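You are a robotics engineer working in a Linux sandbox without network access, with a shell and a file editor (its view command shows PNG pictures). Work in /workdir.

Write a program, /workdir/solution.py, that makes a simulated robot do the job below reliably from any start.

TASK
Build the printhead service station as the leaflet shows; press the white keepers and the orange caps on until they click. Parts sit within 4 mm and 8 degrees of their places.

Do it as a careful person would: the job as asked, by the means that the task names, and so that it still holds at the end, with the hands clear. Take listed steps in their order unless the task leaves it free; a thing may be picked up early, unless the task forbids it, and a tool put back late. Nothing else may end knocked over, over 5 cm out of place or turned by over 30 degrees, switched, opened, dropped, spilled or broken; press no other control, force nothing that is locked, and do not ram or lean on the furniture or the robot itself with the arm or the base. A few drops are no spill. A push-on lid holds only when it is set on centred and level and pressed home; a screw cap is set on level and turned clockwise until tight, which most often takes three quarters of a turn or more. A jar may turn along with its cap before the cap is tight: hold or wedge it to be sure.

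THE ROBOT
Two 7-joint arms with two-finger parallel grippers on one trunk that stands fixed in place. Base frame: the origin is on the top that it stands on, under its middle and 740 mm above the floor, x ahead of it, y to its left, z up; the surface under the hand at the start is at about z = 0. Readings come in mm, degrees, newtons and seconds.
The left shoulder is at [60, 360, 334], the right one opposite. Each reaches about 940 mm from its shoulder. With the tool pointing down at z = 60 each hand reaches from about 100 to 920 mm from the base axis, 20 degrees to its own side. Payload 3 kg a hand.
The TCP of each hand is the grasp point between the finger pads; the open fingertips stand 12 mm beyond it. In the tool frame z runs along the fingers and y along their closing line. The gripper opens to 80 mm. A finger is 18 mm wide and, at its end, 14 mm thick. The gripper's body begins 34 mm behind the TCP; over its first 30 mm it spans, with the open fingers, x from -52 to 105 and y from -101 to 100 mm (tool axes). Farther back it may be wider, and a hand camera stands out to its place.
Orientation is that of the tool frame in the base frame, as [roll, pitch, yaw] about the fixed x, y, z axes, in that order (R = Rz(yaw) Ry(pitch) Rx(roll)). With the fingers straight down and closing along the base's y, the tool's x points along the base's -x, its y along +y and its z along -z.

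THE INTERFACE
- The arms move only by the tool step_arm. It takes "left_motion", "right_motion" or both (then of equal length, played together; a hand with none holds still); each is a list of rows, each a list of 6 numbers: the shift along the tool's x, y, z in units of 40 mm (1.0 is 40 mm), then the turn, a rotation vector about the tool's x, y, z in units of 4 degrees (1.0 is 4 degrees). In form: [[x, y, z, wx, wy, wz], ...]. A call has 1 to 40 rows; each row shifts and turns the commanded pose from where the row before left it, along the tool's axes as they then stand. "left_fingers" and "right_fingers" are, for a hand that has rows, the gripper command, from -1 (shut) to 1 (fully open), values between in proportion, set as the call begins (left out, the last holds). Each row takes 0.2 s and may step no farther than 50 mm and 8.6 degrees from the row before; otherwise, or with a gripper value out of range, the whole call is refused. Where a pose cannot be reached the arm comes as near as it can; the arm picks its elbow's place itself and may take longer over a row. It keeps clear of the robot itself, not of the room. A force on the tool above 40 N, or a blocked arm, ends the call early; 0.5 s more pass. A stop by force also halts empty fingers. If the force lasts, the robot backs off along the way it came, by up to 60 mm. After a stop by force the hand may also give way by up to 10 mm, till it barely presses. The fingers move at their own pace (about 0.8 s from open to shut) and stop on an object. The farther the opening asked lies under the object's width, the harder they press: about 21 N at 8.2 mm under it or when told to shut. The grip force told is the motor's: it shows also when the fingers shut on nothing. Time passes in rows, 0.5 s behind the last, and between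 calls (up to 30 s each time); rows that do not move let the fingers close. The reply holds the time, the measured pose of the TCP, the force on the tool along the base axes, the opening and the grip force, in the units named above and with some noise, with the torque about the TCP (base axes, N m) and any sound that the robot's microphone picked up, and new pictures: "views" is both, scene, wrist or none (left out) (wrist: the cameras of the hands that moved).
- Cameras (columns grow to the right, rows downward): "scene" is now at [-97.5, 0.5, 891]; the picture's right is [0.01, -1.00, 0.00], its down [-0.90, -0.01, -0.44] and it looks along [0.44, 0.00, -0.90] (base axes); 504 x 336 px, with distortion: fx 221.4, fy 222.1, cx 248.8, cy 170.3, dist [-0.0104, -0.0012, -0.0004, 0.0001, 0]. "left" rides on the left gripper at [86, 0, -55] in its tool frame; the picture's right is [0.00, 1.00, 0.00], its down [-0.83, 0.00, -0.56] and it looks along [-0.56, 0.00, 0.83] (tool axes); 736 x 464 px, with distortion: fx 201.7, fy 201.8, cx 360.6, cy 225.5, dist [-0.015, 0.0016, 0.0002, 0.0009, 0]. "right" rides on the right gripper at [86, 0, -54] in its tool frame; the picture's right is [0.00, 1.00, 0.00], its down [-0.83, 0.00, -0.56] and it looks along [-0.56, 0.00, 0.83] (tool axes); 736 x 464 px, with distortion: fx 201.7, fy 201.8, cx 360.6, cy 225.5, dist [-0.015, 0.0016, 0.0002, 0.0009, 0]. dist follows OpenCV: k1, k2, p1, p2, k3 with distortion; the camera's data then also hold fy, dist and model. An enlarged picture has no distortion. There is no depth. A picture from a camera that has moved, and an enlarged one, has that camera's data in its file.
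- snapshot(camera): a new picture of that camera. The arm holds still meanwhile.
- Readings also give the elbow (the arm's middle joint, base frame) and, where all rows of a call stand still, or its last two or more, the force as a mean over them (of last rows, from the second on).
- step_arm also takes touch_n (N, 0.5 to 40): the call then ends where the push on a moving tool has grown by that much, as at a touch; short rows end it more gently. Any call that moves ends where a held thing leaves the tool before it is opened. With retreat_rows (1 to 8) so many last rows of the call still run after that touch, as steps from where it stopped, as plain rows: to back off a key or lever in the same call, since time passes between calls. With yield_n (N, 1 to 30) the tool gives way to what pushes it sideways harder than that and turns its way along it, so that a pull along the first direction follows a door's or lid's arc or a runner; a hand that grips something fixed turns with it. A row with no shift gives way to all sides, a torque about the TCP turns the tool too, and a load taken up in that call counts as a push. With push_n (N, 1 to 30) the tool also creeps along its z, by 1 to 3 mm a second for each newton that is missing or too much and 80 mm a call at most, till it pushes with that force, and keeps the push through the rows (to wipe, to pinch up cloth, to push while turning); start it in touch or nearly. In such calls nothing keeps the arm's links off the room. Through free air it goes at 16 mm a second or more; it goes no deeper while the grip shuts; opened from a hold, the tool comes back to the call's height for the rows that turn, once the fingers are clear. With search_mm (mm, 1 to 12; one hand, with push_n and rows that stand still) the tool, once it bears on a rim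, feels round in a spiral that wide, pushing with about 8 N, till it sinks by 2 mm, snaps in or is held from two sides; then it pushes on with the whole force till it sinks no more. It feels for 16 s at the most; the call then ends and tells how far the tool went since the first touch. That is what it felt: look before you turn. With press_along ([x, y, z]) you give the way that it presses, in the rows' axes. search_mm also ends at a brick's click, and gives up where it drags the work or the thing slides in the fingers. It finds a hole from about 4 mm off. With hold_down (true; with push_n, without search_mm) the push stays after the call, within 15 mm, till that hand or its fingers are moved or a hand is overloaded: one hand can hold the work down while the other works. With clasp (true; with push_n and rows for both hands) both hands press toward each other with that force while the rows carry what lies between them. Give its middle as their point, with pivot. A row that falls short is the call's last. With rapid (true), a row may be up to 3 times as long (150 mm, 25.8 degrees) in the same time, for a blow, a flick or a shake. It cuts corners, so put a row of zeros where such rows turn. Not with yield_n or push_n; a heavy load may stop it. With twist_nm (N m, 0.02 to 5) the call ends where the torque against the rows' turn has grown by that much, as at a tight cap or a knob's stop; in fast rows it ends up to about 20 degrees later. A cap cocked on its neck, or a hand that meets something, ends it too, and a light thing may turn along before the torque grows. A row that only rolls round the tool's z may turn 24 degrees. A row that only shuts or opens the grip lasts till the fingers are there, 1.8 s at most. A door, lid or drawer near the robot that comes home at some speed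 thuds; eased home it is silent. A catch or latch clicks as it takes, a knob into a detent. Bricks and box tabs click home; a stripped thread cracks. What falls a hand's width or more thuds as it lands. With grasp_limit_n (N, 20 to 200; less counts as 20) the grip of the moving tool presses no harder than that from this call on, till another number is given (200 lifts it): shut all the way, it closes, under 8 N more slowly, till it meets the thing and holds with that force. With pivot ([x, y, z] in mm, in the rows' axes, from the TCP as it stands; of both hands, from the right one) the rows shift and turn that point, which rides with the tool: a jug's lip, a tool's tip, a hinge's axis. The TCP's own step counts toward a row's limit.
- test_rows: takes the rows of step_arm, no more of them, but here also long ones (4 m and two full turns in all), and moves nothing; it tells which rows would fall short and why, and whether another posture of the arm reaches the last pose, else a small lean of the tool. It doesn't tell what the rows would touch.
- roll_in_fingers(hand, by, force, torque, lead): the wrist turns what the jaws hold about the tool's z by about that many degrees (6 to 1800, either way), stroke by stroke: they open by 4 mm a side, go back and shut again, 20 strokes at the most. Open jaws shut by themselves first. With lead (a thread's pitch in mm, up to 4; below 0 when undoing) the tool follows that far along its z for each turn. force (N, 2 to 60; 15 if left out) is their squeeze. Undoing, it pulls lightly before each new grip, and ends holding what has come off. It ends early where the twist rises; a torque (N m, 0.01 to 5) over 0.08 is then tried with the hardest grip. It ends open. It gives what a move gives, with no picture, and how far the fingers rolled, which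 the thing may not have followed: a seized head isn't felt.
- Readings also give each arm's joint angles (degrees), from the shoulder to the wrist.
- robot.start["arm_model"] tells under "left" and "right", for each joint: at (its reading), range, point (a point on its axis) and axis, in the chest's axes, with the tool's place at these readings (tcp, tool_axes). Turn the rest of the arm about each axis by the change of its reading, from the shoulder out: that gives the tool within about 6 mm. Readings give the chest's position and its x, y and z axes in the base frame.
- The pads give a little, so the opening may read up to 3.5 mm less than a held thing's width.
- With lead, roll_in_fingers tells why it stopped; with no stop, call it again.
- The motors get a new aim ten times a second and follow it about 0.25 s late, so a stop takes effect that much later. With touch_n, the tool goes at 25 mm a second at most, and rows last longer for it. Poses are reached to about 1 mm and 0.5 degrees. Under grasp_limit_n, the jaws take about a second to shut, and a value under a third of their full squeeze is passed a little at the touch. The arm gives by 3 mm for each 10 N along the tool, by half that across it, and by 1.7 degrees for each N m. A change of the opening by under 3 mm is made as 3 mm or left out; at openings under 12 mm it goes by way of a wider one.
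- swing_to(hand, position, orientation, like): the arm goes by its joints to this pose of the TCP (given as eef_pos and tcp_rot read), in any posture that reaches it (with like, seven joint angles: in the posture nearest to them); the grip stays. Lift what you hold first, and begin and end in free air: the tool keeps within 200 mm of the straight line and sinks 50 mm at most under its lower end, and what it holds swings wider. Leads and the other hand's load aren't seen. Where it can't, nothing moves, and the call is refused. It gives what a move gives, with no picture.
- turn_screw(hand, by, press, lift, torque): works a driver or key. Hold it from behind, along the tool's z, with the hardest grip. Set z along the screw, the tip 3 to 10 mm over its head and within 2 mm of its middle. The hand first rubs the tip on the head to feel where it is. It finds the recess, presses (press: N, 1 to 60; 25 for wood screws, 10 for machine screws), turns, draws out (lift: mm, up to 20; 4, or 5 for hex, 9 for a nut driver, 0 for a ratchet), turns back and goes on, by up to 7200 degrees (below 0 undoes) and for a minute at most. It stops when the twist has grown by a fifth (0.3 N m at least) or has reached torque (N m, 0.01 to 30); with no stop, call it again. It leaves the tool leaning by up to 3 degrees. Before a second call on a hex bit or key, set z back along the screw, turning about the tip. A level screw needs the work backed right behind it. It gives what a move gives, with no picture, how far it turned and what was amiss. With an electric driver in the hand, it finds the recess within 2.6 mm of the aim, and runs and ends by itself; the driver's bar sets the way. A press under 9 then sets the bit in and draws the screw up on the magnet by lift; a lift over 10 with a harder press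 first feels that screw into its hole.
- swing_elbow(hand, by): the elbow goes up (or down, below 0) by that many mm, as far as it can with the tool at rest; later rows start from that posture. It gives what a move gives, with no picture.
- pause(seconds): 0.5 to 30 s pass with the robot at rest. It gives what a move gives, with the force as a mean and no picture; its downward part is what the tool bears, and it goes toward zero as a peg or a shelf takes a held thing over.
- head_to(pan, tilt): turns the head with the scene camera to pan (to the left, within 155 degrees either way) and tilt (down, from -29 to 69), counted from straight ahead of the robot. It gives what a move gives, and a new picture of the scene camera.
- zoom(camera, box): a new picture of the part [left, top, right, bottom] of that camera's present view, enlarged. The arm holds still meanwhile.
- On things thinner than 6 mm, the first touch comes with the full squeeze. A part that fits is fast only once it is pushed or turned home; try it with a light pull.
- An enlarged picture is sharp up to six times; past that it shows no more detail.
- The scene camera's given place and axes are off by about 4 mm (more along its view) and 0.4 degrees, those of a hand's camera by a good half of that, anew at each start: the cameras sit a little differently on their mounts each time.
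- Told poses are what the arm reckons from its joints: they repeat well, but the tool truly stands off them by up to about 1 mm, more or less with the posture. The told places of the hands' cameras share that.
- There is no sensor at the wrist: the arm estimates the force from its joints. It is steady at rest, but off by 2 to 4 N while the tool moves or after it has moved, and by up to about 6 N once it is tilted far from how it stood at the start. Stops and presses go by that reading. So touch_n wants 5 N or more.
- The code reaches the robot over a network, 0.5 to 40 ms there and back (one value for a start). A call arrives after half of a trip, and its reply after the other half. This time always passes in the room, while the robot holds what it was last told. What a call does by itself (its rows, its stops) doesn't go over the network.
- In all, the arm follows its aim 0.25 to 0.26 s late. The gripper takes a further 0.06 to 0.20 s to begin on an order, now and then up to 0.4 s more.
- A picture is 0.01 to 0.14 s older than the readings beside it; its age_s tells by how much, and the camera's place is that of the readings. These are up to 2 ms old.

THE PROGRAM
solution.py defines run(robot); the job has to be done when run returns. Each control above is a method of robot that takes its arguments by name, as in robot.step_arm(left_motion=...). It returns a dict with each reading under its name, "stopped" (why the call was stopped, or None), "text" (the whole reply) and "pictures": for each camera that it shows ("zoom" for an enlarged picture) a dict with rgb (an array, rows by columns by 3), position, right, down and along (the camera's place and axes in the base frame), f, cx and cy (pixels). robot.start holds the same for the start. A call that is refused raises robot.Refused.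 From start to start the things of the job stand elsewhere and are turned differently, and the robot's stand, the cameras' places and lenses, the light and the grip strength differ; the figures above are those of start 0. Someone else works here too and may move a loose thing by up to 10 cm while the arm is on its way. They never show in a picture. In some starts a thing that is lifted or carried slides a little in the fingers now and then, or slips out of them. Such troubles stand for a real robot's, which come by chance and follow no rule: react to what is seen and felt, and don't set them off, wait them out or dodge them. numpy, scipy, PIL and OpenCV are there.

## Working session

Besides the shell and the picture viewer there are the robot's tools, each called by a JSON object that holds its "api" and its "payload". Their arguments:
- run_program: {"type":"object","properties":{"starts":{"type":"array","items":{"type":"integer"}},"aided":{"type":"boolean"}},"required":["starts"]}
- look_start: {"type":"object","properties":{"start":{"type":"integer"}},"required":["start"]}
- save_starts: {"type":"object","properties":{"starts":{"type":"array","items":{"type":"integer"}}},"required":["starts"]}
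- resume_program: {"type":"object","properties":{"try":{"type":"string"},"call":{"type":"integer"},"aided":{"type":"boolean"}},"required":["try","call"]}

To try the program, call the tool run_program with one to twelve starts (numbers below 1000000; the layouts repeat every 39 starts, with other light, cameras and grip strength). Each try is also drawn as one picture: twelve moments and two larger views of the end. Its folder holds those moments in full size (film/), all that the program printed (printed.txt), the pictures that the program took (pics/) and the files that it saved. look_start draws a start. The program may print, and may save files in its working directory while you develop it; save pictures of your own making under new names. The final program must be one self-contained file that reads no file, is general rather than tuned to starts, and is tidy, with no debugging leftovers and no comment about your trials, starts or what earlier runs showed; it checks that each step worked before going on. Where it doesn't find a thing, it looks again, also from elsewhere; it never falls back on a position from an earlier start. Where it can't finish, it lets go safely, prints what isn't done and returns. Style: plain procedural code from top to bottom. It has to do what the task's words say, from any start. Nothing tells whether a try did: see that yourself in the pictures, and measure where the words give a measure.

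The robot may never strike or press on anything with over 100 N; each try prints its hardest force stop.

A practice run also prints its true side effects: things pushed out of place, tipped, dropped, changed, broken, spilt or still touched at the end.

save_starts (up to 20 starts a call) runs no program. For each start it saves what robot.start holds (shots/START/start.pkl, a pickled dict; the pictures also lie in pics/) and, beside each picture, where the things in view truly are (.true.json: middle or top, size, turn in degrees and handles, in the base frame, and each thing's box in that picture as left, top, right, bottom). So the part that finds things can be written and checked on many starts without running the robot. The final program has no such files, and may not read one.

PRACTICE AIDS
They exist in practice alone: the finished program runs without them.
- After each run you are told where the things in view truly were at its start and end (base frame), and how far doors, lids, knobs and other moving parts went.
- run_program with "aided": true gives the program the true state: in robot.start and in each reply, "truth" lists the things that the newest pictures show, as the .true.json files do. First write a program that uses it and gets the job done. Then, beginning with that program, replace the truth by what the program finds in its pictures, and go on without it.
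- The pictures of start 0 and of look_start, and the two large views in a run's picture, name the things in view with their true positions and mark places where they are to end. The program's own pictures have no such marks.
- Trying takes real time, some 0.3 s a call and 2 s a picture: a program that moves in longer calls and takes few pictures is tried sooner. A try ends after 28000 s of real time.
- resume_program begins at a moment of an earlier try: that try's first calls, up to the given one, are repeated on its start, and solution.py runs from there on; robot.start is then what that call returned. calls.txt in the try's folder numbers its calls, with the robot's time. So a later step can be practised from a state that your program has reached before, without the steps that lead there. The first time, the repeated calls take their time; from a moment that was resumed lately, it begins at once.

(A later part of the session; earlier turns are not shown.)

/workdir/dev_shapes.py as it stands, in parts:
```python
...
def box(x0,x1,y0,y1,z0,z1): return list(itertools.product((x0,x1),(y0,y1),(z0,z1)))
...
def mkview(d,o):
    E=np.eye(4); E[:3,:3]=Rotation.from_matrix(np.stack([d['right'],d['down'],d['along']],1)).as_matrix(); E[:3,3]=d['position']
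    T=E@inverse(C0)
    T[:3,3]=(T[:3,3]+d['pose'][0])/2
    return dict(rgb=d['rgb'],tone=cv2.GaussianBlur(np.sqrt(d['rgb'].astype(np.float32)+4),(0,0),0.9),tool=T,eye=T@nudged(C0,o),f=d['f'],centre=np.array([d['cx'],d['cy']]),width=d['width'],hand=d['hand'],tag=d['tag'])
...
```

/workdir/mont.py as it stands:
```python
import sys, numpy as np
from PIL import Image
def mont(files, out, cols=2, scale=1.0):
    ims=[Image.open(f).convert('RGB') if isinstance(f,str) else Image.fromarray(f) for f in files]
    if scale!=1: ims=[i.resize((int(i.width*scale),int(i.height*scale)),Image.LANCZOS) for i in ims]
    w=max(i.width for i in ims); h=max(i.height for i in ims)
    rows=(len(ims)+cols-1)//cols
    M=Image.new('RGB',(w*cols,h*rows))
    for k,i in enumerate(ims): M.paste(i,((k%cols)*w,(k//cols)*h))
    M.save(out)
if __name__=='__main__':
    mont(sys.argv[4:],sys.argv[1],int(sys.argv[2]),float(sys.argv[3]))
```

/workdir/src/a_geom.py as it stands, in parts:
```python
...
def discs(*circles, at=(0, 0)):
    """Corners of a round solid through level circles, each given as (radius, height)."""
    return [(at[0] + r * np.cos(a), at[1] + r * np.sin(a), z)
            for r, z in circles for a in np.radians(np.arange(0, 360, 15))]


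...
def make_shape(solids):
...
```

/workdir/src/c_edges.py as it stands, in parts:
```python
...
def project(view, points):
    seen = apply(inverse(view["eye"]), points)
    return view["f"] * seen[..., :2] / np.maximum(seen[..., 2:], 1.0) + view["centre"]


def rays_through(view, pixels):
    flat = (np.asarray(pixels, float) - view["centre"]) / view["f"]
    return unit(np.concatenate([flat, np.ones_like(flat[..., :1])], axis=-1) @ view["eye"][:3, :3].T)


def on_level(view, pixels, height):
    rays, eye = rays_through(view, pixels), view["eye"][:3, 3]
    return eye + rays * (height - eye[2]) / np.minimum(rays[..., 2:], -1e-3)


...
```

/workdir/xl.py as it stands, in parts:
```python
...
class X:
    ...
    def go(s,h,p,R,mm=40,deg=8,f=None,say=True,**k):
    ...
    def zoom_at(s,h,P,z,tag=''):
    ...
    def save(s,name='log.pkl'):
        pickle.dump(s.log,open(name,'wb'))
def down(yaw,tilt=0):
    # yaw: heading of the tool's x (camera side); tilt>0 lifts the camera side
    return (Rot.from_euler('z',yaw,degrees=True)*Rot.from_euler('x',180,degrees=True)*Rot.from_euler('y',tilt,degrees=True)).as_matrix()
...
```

{"api": "run_program", "payload": {"starts": [0], "aided": true}}

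```text
start 0: the program ran to its end; ended at 61 s after 46 calls; force stops 0; side effects: none; picture: runs/009_start0/film.png
truly, at the start (base frame, mm): station chassis middle [239.0, -8.0, 21.0], turned 101.0 degrees; waste ink pad middle [360.0, 235.0, 14.0], turned -148.0 degrees; spittoon hood middle [94.0, 150.0, 17.0], turned -91.0 degrees; nozzle wiper middle [288.0, 319.0, 16.0], turned -9.0 degrees; nozzle wiper middle [396.0, 95.0, 16.0], turned -56.0 degrees; cap sled middle [121.0, 42.0, 6.0], turned -107.0 degrees; post keeper middle [407.0, -31.0, 7.0], turned -72.0 degrees; post keeper middle [429.0, -156.0, 7.0], turned -101.0 degrees; nozzle cap middle [311.0, -208.0, 7.0], turned -105.0 degrees; nozzle cap middle [353.0, -88.0, 7.0], turned 136.0 degrees; nozzle cap middle [12.0, -200.0, 7.0], turned 22.0 degrees; nozzle cap middle [96.0, -164.0, 7.0], turned -77.0 degrees; pack of surface wipes middle [551.0, 345.0, 27.0], turned -83.0 degrees; leaflet middle [560.0, -75.0, 133.0], turned -90.0 degrees
truly, at the end (base frame, mm): station chassis middle [239.0, -8.0, 21.0], turned 101.0 degrees; waste ink pad middle [360.0, 235.0, 14.0], turned -148.0 degrees; spittoon hood middle [94.0, 150.0, 17.0], turned -91.0 degrees; nozzle wiper middle [288.0, 319.0, 16.0], turned -9.0 degrees; nozzle wiper middle [396.0, 95.0, 16.0], turned -56.0 degrees; sled spring middle [233.0, -318.0, 10.0], turned 11.0 degrees; cap sled middle [121.0, 42.0, 6.0], turned -107.0 degrees; post keeper middle [407.0, -31.0, 7.0], turned -72.0 degrees; post keeper middle [429.0, -156.0, 7.0], turned -101.0 degrees; nozzle cap middle [311.0, -208.0, 7.0], turned -105.0 degrees; nozzle cap middle [353.0, -88.0, 7.0], turned 136.0 degrees; nozzle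 cap middle [12.0, -200.0, 7.0], turned 22.0 degrees; nozzle cap middle [96.0, -164.0, 7.0], turned -77.0 degrees; pack of surface wipes middle [551.0, 345.0, 27.0], turned -83.0 degrees; mug middle [551.0, 735.0, 48.0], turned -125.0 degrees
```

```bash
cd /workdir; cut -c1-300 runs/009_start0/out.txt; python3 - <<'E'
import pickle
from mont import mont
import numpy as np
L=pickle.load(open(f'runs/009_start0/log.pkl','rb'))
mont([(255*(d['rgb']/255.)**0.6).astype(np.uint8) for d in L],'tmp/a.png',2,1)
E
```

```text
swing left [350. 500. 300.] real 3.4 sim 3.0 maxdq 77.0 [ 43.  -77.3 -56.7 154.7 -54.7  91.7  22. ] dq [-0.1 -0.  -0.1  0.  -0.  -0.1  0.1] dp [ 0.   0.4 -0.3] None
swing right [ 330. -300.  300.] real 2.7 sim 2.1 maxdq 51.0 [  1.  -51.8  11.5 166.2   9.9  65.4   4. ] dq [ 0.6  0.  -0.8  0.1 -0.3 -0.1  0. ] dp [-0.2 -0.1 -0.1] None
swing right [250. -20. 200.] real 4.1 sim 2.6 maxdq 58.0 [ 30.7   6.5  14.6 134.7  32.2  80.1  28. ] dq [-3.1  0.1  3.2  0.  -0.4 -0.2  0.3] dp [-0.2  0.2 -0.1] None
swing right [ 250. -200.  200.] real 1.9 sim 1.7 maxdq 30.0 [ -2.1 -21.4  15.9 165.1  43.3  78.4  25. ] dq [ 1.   0.  -1.1  0.2 -0.2 -0.4  0.2] dp [-0.4 -0.4 -0.4] None
refused [240.   0. 140.] [-20.  -68.8  89.6 148.8  78.3  72.2  13. ] it found no way there; nothing moved
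  mast 180 12 right hand would fall short: row 2 (row 2: the arm would meet the robot's body; short by 176.0 mm and 0.0 degrees; no clear posture reaches 
  mast 180 70 right hand would fall short: row 2 (row 2: the arm would meet the robot's body; short by 174.0 mm and 0.0 degrees; no clear posture reaches 
  mast 180 140 right hand would fall short: row 2 (row 2: the arm would meet the robot's body; short by 159.0 mm and 0.0 degrees; no clear posture reaches 
swing right [240.   0. 140.] real 5.9 sim 5.2 maxdq 183.0 [ -33.3   59.4   89.8  149.3  -73.4   64.  -158. ] dq [-0.2 -1.4 -0.1  0.1  1.  -1.4 -0.5] dp [ 0.2 -0.3  0.1] None
  mast 90 12 right hand would fall short: row 2 (row 2: the arm would meet the robot's body; short by 149.0 mm and 0.0 degrees; no clear posture reaches 
  mast 90 70 right hand would fall short: row 2 (row 2: the arm would meet the robot's body; short by 117.0 mm and 0.0 degrees; no clear posture reaches 
  mast 90 140 right hand would fall short: row 2 (row 2: the arm would meet the robot's body; short by 102.0 mm and 0.0 degrees; no clear posture reaches 
swing right [240.   0. 140.] real 3.0 sim 3.0 maxdq 90.0 [-33.3  59.5  89.8 149.2 -73.4  64.  -68. ] dq [-0.1 -2.6 -0.2  0.2  1.6 -2.1 -0.7] dp [ 0.5 -0.4 -0.3] None
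  mast 0 12 right hand would fall short: row 2 (row 2: the arm would meet the robot's body; short by 86.0 mm and 0.0 degrees; no clear posture reaches t
  mast 0 70 right hand would fall short: row 2 (row 2: the arm would meet the robot's body; short by 69.0 mm and 0.0 degrees; no clear posture reaches t
  mast 0 140 right hand would fall short: row 2 (row 2: the arm would meet the robot's body; short by 52.0 mm and 0.0 degrees; no clear posture reaches t
swing right [240.   0. 140.] real 3.3 sim 3.0 maxdq 91.0 [-33.3  59.5  89.8 149.2 -73.4  64.   22. ] dq [-0.1 -2.7 -0.3  0.2  1.5 -2.4 -0.9] dp [ 0.4 -0.3 -0.4] None
  mast -90 12 right hand would fall short: row 2 (row 2: the arm would meet the robot's body; short by 149.0 mm and 0.0 degrees; no clear posture reaches 
  mast -90 70 right hand would fall short: row 2 (row 2: the arm would meet the robot's body; short by 117.0 mm and 0.0 degrees; no clear posture reaches 
  mast -90 140 right hand would fall short: row 2 (row 2: the arm would meet the robot's body; short by 102.0 mm and 0.0 degrees; no clear posture reaches 
swing right [ 330. -300.  250.] real 3.0 sim 2.8 maxdq 69.0 [-102.8   90.6  118.1  165.1  -62.9   97.5   64. ] dq [-1.4 -2.   0.4  0.2  1.  -2.1 -1.3] dp [ 0.3 -0.3  0.2] None
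refused [ 360. -400.  200.] [-122.2   83.1  107.   164.5  -71.8   87.8   43. ] it found no way there; nothing moved
  column 180 200 [288.9, -316.3, 238.9] [-118.0, 89.0, 123.1, 173.7, -57.0, 92.5, 56.7] None head pan, tilt: [0.5, 64.0]
time_s: 25.2
left_eef_pos: [350.1, 500.3, 299.9]
left_tcp_rot: [-179.9, 0.1, -179.8]
left_force: [-0.3, -0.9, -0.9]
left_moment: [0.11, 0.07, 0.07]
left_width: 79.9
left_finger_force: 0.0
left_joint angles: [42.9, -77.2, -56.8, 154.7, -54.6, 91.6, 22.0]
left_elbow: [-112.0, 613.1, 448.0]
right_eef_p
refused [ 360. -400.  100.] [-118.7   48.6   89.2  166.1  -78.7   49.9   43. ] it found no way there; nothing moved
  column 180 100 [290.4, -317.8, 238.0] [-118.2, 88.9, 122.6, 173.6, -57.5, 92.4, 56.4] None head pan, tilt: [0.5, 64.0]

swing right [ 360. -400.  100.] real 3.0 sim 2.7 maxdq 72.0 [-128.5   16.8  106.6  170.1  -48.3   21.8  115. ] dq [ 1.1  0.9 -1.5 -0.3 -1.4  0.7  0.8] dp [0.4 0.2 0.4] None
  column 90 100 [338.1, -397.7, 100.3] [-139.7, 17.8, 115.9, 173.8, -49.2, 21.1, 114.4] None head pan, tilt: [0.5, 64.0]

swing right [ 360. -400.   50.] real 3.5 sim 3.7 maxdq 121.0 [-104.1  -24.6  116.9  163.4   78.    22.3   28. ] dq [ 2.  -1.8 -1.8 -0.1  1.5  2.  -1.1] dp [ 0.2 -0.5  0.4] None
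  column 90 50 [264.6, -389.3, 48.1] [-145.7, -6.6, 163.3, 173.7, 99.3, 1.8, 8.2] None head pan, tilt: [0.5, 64.0]

swing right [ 330. -300.  200.] real 3.8 sim 3.3 maxdq 108.0 [-126.9   52.8  128.1  172.4  -47.9   57.7   46. ] dq [ 1.5  1.5 -1.8 -0.2 -1.6  1.3  1.1] dp [-0.2  0.2  0. ] None
swing right [  12. -200.  150.] real 5.8 sim 5.6 maxdq 209.0 [-29.7  17.9 146.  167.7 159.2 -28.9  46. ] dq [ 3.4  1.  -1.9  0.5 -2.6 -0.3  3.9] dp [ 0.  -0.5 -0.3] None
right (row 1: the arm would meet the robot's body; short by 104.0 mm and 0.0 degrees; another p
refused [  12. -200.   80.] [ 45.    4.8  71.8 167.3 157.4 -12.   49. ] it found no way there; nothing moved
swing right [  12. -200.  150.] real 5.2 sim 5.1 maxdq 184.0 [ -29.7   17.9  146.   167.7  159.2  -28.9 -134. ] dq [ 3.6  1.  -2.7  0.3 -2.2 -0.5  3. ] dp [ 0.  -0.1  0. ] None
right (row 1: the arm would meet the robot's body; short by 135.0 mm and 0.0 degrees; no clear 
refused [  12. -200.   80.] [  44.9    4.8   71.9  167.4  157.3  -12.  -131. ] it found no way there; nothing moved
swing right [  12. -200.  150.] real 5.7 sim 6.0 maxdq 222.0 [-29.7  17.9 146.  167.7 159.2 -28.9  91. ] dq [-0.8 -0.2  0.3 -0.1  0.7  0.1 -1.1] dp [ 0.   0.  -0.3] None
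right (row 1: the arm would meet the robot's body; short by 106.0 mm and 0.0 degrees; no clear 
refused [  12. -200.   80.] [ 45.1   4.9  71.8 167.3 157.3 -12.   94. ] it found no way there; nothing moved
refused [  12. -200.  150.] [ -12.    24.3  133.6  169.7  146.   -32.2 -206. ] it found no way there; nothing moved
```

View /workdir/tmp/a.png

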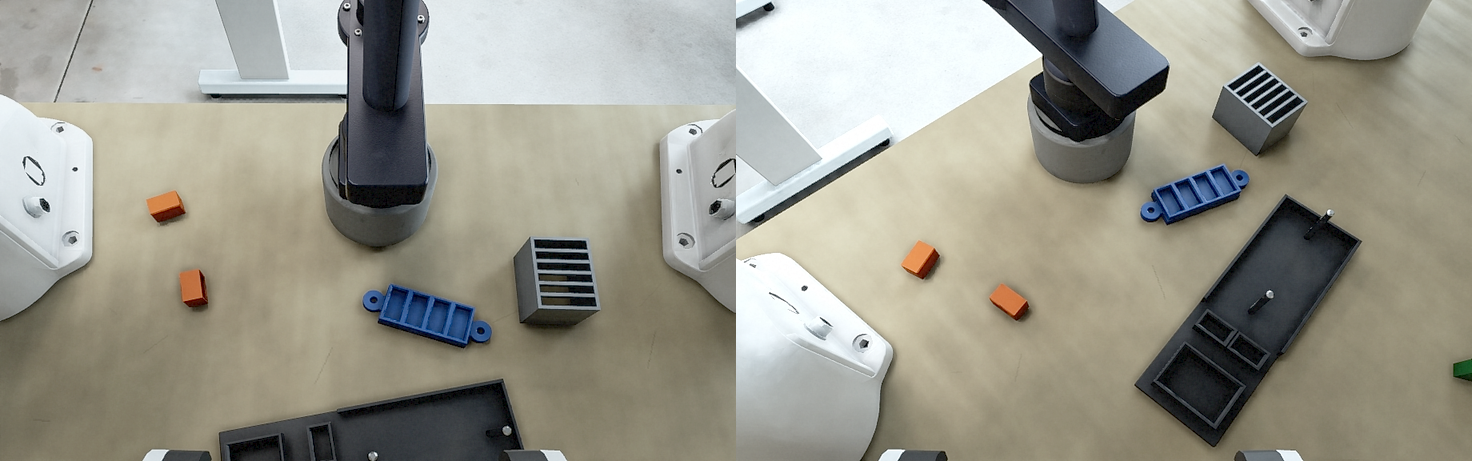

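```bash
cd /workdir; cat > tmp/t.py <<'E'
import pickle
exec(open('/workdir/dev_shapes.py').read())
from mont import mont
np.set_printoptions(suppress=True,linewidth=170,precision=1)
L=pickle.load(open(f'runs/009_start0/log.pkl','rb')); V=[mkview(d,np.zeros(6)) for d in L]
def tri(a,b):
    A=np.zeros((3,3));c=np.zeros(3)
    for v,p in zip(V,(a,b)):
        r=rays_through(v,np.array(p,float)); M=np.eye(3)-np.outer(r,r); A+=M; c+=M@v['eye'][:3,3]
    X=np.linalg.solve(A,c); return X,[project(v,X)-p for v,p in zip(V,(a,b))]
print(tri((349,185),(401,112))); print(tri((424,185),(431,65)));print(tri((385,110),(352,34)))
for p in ((93,245),(93,135),(45,290),(0,322),(660,135),(664,250),(378,246)): print(p,on_level(V[0],np.array(p,float),0))
ims=[]
for v in V:
    im=(255*(v['rgb']/255.)**.6).astype(np.uint8).copy()
    for S,col in (([discs((52,0),(52,52))],(255,0,0)),([box(-140,45,-28,28,88,105)],(0,255,0)),([box(-95,105,-360-97,-360+97,0,15)],(0,0,255)),([box(-95,105,360-97,360+97,0,15)],(0,0,255)),([discs((75,0),(75,100),at=(60,-360))],(0,255,255))):
        sh=make_shape(S)
        for e in sh['edges']:
            a,b=project(v,sh['points'][e]).round().astype(int); cv2.line(im,tuple(a),tuple(b),col,1)
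    ims.append(im)
mont(ims,'tmp/a.png',2)
E
python3 tmp/t.py
```

```text
(array([ 85.1, -24.7, 115.5]), [array([-0.5, 11.6]), array([ -3.7, -10.4])])
(array([ 69.3,  23.3, 107.7]), [array([ 0. , -0.7]), array([0.2, 0.6])])
(array([  9.5,  -0.5, 108.4]), [array([-0. ,  0.2]), array([-0.1, -0.2])])
(93, 245) [  44.9 -269.4    0. ]
(93, 135) [ -85.6 -295.3    0. ]
(45, 290) [  91.5 -304.     0. ]
(0, 322) [ 122.6 -336.8    0. ]
(660, 135) [-85.4 295.7   0. ]
(664, 250) [ 49.8 269.    0. ]
(378, 246) [45.7  0.5  0. ]
```

View /workdir/tmp/a.png

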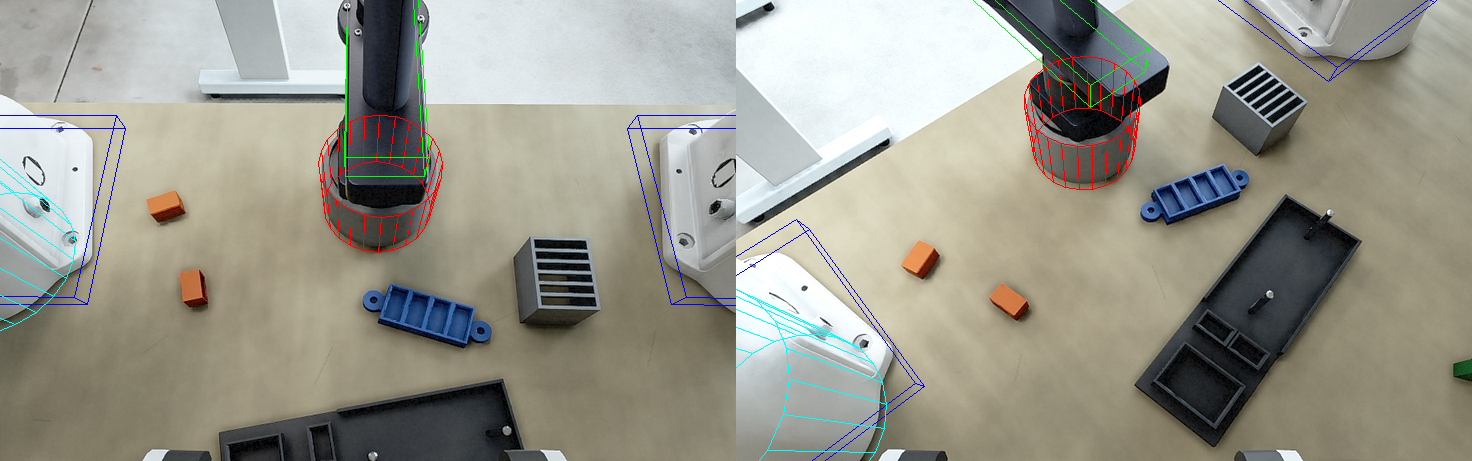

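```bash
cd /workdir
cat > solution.py <<'E'
import sys,time; sys.path.insert(0,'/workdir')
from xl import *
np.set_printoptions(suppress=True,linewidth=170,precision=2)
def run(robot):
    x=X(robot); f=open('out.txt','w'); h='right'
    def P(*a): print(*a,file=f,flush=True)
    def st(tag): P(tag,x.r[h+'_eef_pos'],x.r[h+'_tcp_rot'],'F',x.r[h+'_force'],'w',x.r[h+'_width'],x.r[h+'_finger_force'],'t',x.r['time_s'],x.r['stopped'],[k for k in x.r if not k.startswith(('left','right','chest','head')) and k not in ('text','stopped','time_s','truth','pictures')])
    def grip(w,n=5,**k): x.r=robot.step_arm(right_motion=[[0]*6]*n,right_fingers=float(np.clip(w/40-1,-1,1)),**k); st('grip %g'%w)
    x.go('left',[400,450,300],down(180),say=False)
    x.go(h,[450,-420,150],down(180),say=False); grip(40)
    for tilt in (0,35,45,55,-30,-38,-48):
        yaw=180 if tilt>=0 else 0+10
        if tilt==-30: x.go(h,[480,-420,120],down(95),say=False)
        if tilt<0: yaw=95
        x.go(h,[480,-420,70],down(yaw,tilt),say=False)
        x.go(h,[480,-420,0],down(yaw,tilt),mm=2.5,say=False,touch_n=6); st('touch %d'%tilt)
        if tilt==0: P(x.r['text'])
        x.go(h,[480,-420,70],down(yaw,tilt),say=False)
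    x.go(h,[480,-420,150],down(180),say=False)
    # cap at (311,-208) yaw -105
    x.go(h,[311,-208,80],down(165),say=False); x.zoom_at(h,[311,-208,6],5,'cap')
    x.go(h,[311,-208,80],down(255),say=False); x.zoom_at(h,[311,-208,6],5,'cap')
    x.go(h,[290,-167,80],down(200),say=False); x.zoom_at(h,[290,-167,10],6,'spring')
    x.go(h,[353,-88,80],down(136),say=False); x.zoom_at(h,[353,-88,6],5,'cap')
    x.save()
E
```

```text
(no output)
```

{"api": "run_program", "payload": {"starts": [0], "aided": true}}

```text
start 0: the program ran to its end; ended at 66 s after 34 calls; force stops 0; side effects: none; picture: runs/010_start0/film.png
truly, at the start (base frame, mm): station chassis middle [239.0, -8.0, 21.0], turned 101.0 degrees; waste ink pad middle [360.0, 235.0, 14.0], turned -148.0 degrees; spittoon hood middle [94.0, 150.0, 17.0], turned -91.0 degrees; nozzle wiper middle [288.0, 319.0, 16.0], turned -9.0 degrees; nozzle wiper middle [396.0, 95.0, 16.0], turned -56.0 degrees; cap sled middle [121.0, 42.0, 6.0], turned -107.0 degrees; post keeper middle [407.0, -31.0, 7.0], turned -72.0 degrees; post keeper middle [429.0, -156.0, 7.0], turned -101.0 degrees; nozzle cap middle [311.0, -208.0, 7.0], turned -105.0 degrees; nozzle cap middle [353.0, -88.0, 7.0], turned 136.0 degrees; nozzle cap middle [12.0, -200.0, 7.0], turned 22.0 degrees; nozzle cap middle [96.0, -164.0, 7.0], turned -77.0 degrees; pack of surface wipes middle [551.0, 345.0, 27.0], turned -83.0 degrees; leaflet middle [560.0, -75.0, 133.0], turned -90.0 degrees
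truly, at the end (base frame, mm): station chassis middle [239.0, -8.0, 21.0], turned 101.0 degrees; waste ink pad middle [360.0, 235.0, 14.0], turned -148.0 degrees; spittoon hood middle [94.0, 150.0, 17.0], turned -91.0 degrees; nozzle wiper middle [288.0, 319.0, 16.0], turned -9.0 degrees; nozzle wiper middle [396.0, 95.0, 16.0], turned -56.0 degrees; sled spring middle [233.0, -318.0, 10.0], turned 11.0 degrees; sled spring middle [290.0, -167.0, 10.0], turned -151.0 degrees; cap sled middle [121.0, 42.0, 6.0], turned -107.0 degrees; post keeper middle [407.0, -31.0, 7.0], turned -72.0 degrees; post keeper middle [429.0, -156.0, 7.0], turned -101.0 degrees; nozzle cap middle [311.0, -208.0, 7.0], turned -105.0 degrees; nozzle cap middle [353.0, -88.0, 7.0], turned 136.0 degrees; nozzle cap middle [12.0, -200.0, 7.0], turned 22.0 degrees; nozzle cap middle [96.0, -164.0, 7.0], turned -77.0 degrees; leaflet middle [560.0, -75.0, 133.0], turned -90.0 degrees; pack of surface wipes middle [551.0, 345.0, 27.0], turned -83.0 degrees
```

```bash
cd /workdir; cut -c1-300 runs/010_start0/out.txt; python3 - <<'E'
import pickle
from mont import mont
import numpy as np
L=pickle.load(open(f'runs/010_start0/log.pkl','rb'))
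mont([d['rgb'] for d in L],'tmp/a.png',2,.8)
E
```

```text
grip 40 [449.9, -420.0, 149.5] [179.9, 0.1, -180.0] F [1.5, 1.2, 0.5] w 40.0 0.1 t 6.7 None []
touch 0 [479.8, -420.3, 12.3] [-180.0, 0.1, 179.9] F [1.2, 1.1, 1.7] w 40.0 0.1 t 13.7 stopped in row 27 (right hand): the force on the tool changed by as much as was asked; the commanded pose now lies on the row's line, as far along as the tool got ['stopped in row 27 (right hand)']
time_s: 13.7
left_eef_pos: [400.3, 450.2, 299.9]
left_tcp_rot: [180.0, 0.0, 180.0]
left_force: [0.3, -3.1, 0.0]
left_moment: [0.41, 0.1, 0.13]
left_width: 79.9
left_finger_force: 0.1
left_joint angles: [-0.9, -34.1, -13.6, 155.6, -8.9, 58.1, -7.5]
left_elbow: [-50.9, 377.9, 641.0]
right_eef_pos: [479.8, -420.3, 12.3]
right_tcp_rot: [-180.0, 0.1, 179.9]
right_force: [1.2, 1.1, 1.7]
right_moment: [-0.18, 0.16, -0.05]
right_width: 40.0
right_finger_force: 0.1
right_joint angles: [-5.8, 24.0, -1.4, 148.4, 4.7, 7.5, -11.7]
right_elbow: [262.9, -382.8, 589.0]
right joints allow a turn about the tool's z of: [170.0, -250.0]
chest position: [-0.1, 0.0, 333.9]
chest axes: [[1.0, 0.0, 0.0], [0.0, 1.0, 0.0], [0.0, 0.0, 1.0]]
head pan, tilt: [0.5, 64.0]
stopped in row 27 (right hand): the force on the tool changed by as much as was asked; the commanded pose now lies on the row's line, as far along as the tool got
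touch 35 [480.9, -419.8, 15.2] [179.7, -35.0, -179.7] F [-1.1, -0.6, 2.5] w 40.0 0.1 t 21.7 stopped in row 25 (right hand): the force on the tool changed by as much as was asked; the commanded pose now lies on the row's line, as far along as the tool got ['stopped in row 25 (right hand)']
touch 45 [471.9, -420.2, 41.4] [-179.9, -41.4, -179.8] F [-0.2, -0.3, 2.5] w 40.0 0.0 t 27.8 stopped in row 15 (right hand): the arm was blocked (hand on something outside); the commanded pose is now the measured one ['the right wrist leant on something, up to 35 N', 'hardest press of base, trunk or
touch 55 [469.7, -420.3, 44.2] [-179.8, -42.1, -179.9] F [-0.2, -0.6, 1.1] w 40.0 0.0 t 30.2 stopped in row 2 (right hand): the arm was blocked (hand on something outside); the commanded pose is now the measured one ['the right wrist leant on something, up to 34 N', 'hardest press of base, trunk or 
touch -30 [480.4, -420.8, 15.3] [-179.9, 30.2, 95.5] F [-0.5, 1.7, 1.4] w 40.0 0.0 t 41.1 stopped in row 25 (right hand): the force on the tool changed by as much as was asked; the commanded pose now lies on the row's line, as far along as the tool got ['hardest press of base, trunk or arm so far', 
touch -38 [481.4, -418.3, 19.9] [179.8, 37.9, 94.8] F [-2.3, 1.3, 1.2] w 40.0 0.1 t 47.7 stopped in row 22 (right hand): the force on the tool changed by as much as was asked; the commanded pose now lies on the row's line, as far along as the tool got ['hardest press of base, trunk or arm so far', '
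touch -48 [480.1, -420.4, 38.4] [-179.7, 48.1, 95.4] F [-1.4, 1.4, 1.9] w 40.0 0.1 t 52.9 stopped in row 14 (right hand): the force on the tool changed by as much as was asked; the commanded pose now lies on the row's line, as far along as the tool got ['hardest press of base, trunk or arm so far', 
```

View /workdir/tmp/a.png

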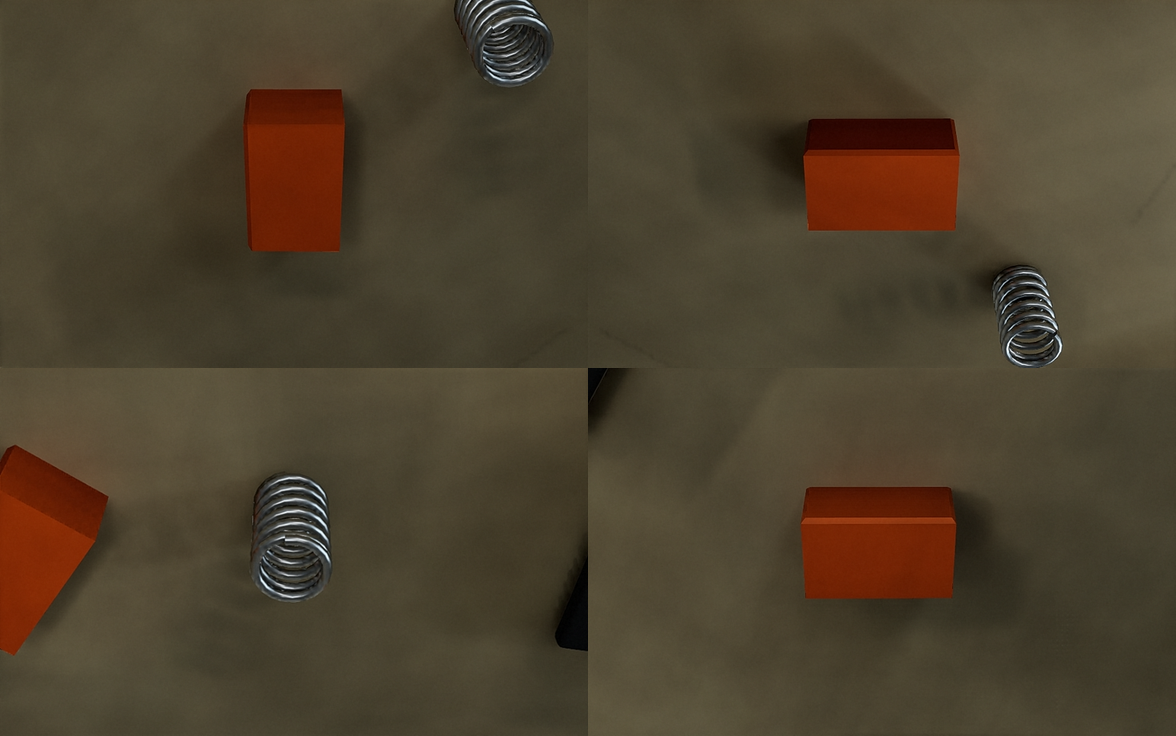

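```bash
cd /workdir
cat > tmp/lay.py <<'E'
import json,glob,numpy as np,cv2
from mont import mont
ims=[]
for s in range(26):
    T={}
    for f in glob.glob(f'shots/{s}/pics/*.true.json'):
        for t in json.load(open(f))['things']: T[t['name'],tuple(t['centre'])]=t
    im=np.full((250,420,3),230,np.uint8); px=lambda x,y:(int(230-y*.3),int(215-x*.3))
    for y in (360,-360): cv2.circle(im,px(60,y),22,(120,120,120),-1)
    cv2.circle(im,px(0,0),14,(120,120,120),-1)
    for t in T.values():
        a=np.radians(t['yaw']); L,W,H=t['size']
        if t['tilt']>45: L=H
        c=np.array(t['centre'][:2]); R=np.array([[np.cos(a),-np.sin(a)],[np.sin(a),np.cos(a)]])
        P=[px(*(c+R@[i*L/2,j*W/2])) for i,j in ((1,1),(1,-1),(-1,-1),(-1,1))]
        col={'nozzle cap':(255,100,0),'cap sled':(0,0,255),'nozzle wiper':(0,150,0),'station chassis':(0,0,0),'post keeper':(255,0,255),'leaflet':(255,255,255)}.get(t['name'],(150,150,100))
        cv2.fillConvexPoly(im,np.array(P),col)
    cv2.putText(im,str(s),(5,240),0,.6,(0,0,0),1); im[0]=0; im[:,0]=0; ims.append(im)
mont(ims,'tmp/a.png',5,.85)
E
PYTHONPATH=. python3 tmp/lay.py
```

```text
Traceback (most recent call last):
  File "/workdir/tmp/lay.py", line 1, in <module>
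    import json,glob,numpy as np,cv2
ModuleNotFoundError: No module named 'cv2'
```

View /workdir/tmp/a.png

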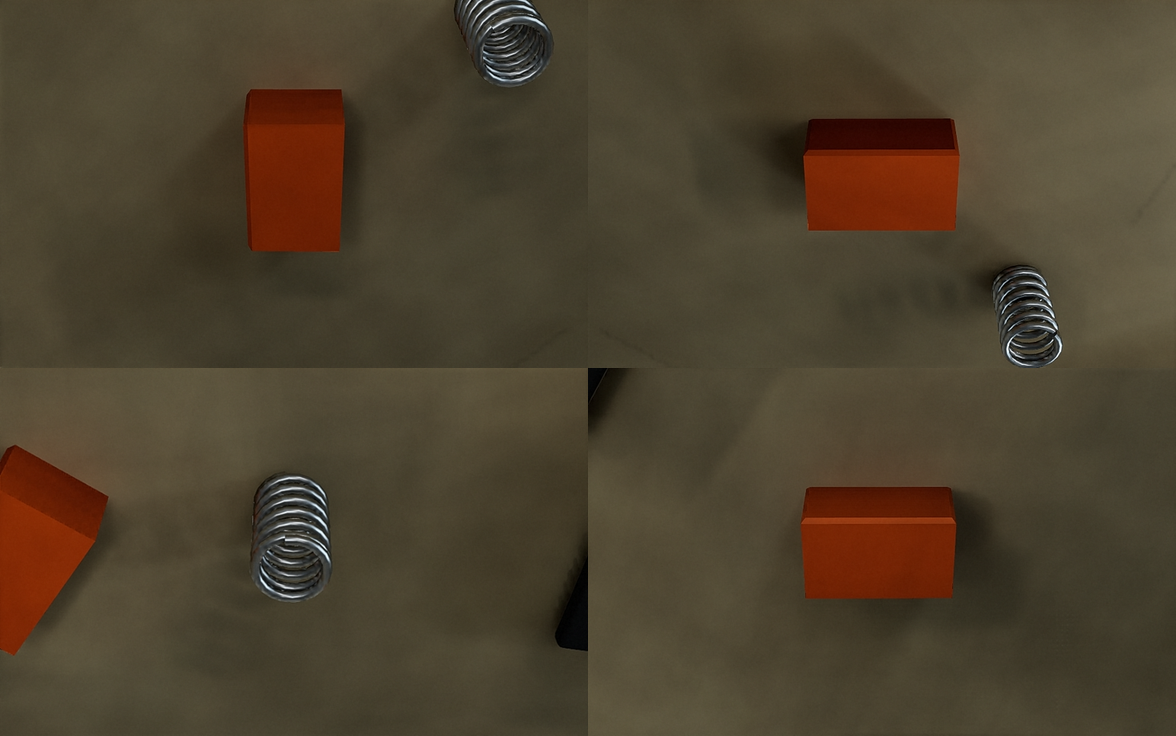

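```bash
cd /workdir; sed -i '1i import sys; sys.path.insert(0,"/workdir")' tmp/lay.py; python3 tmp/lay.py
```

```text
(no output)
```

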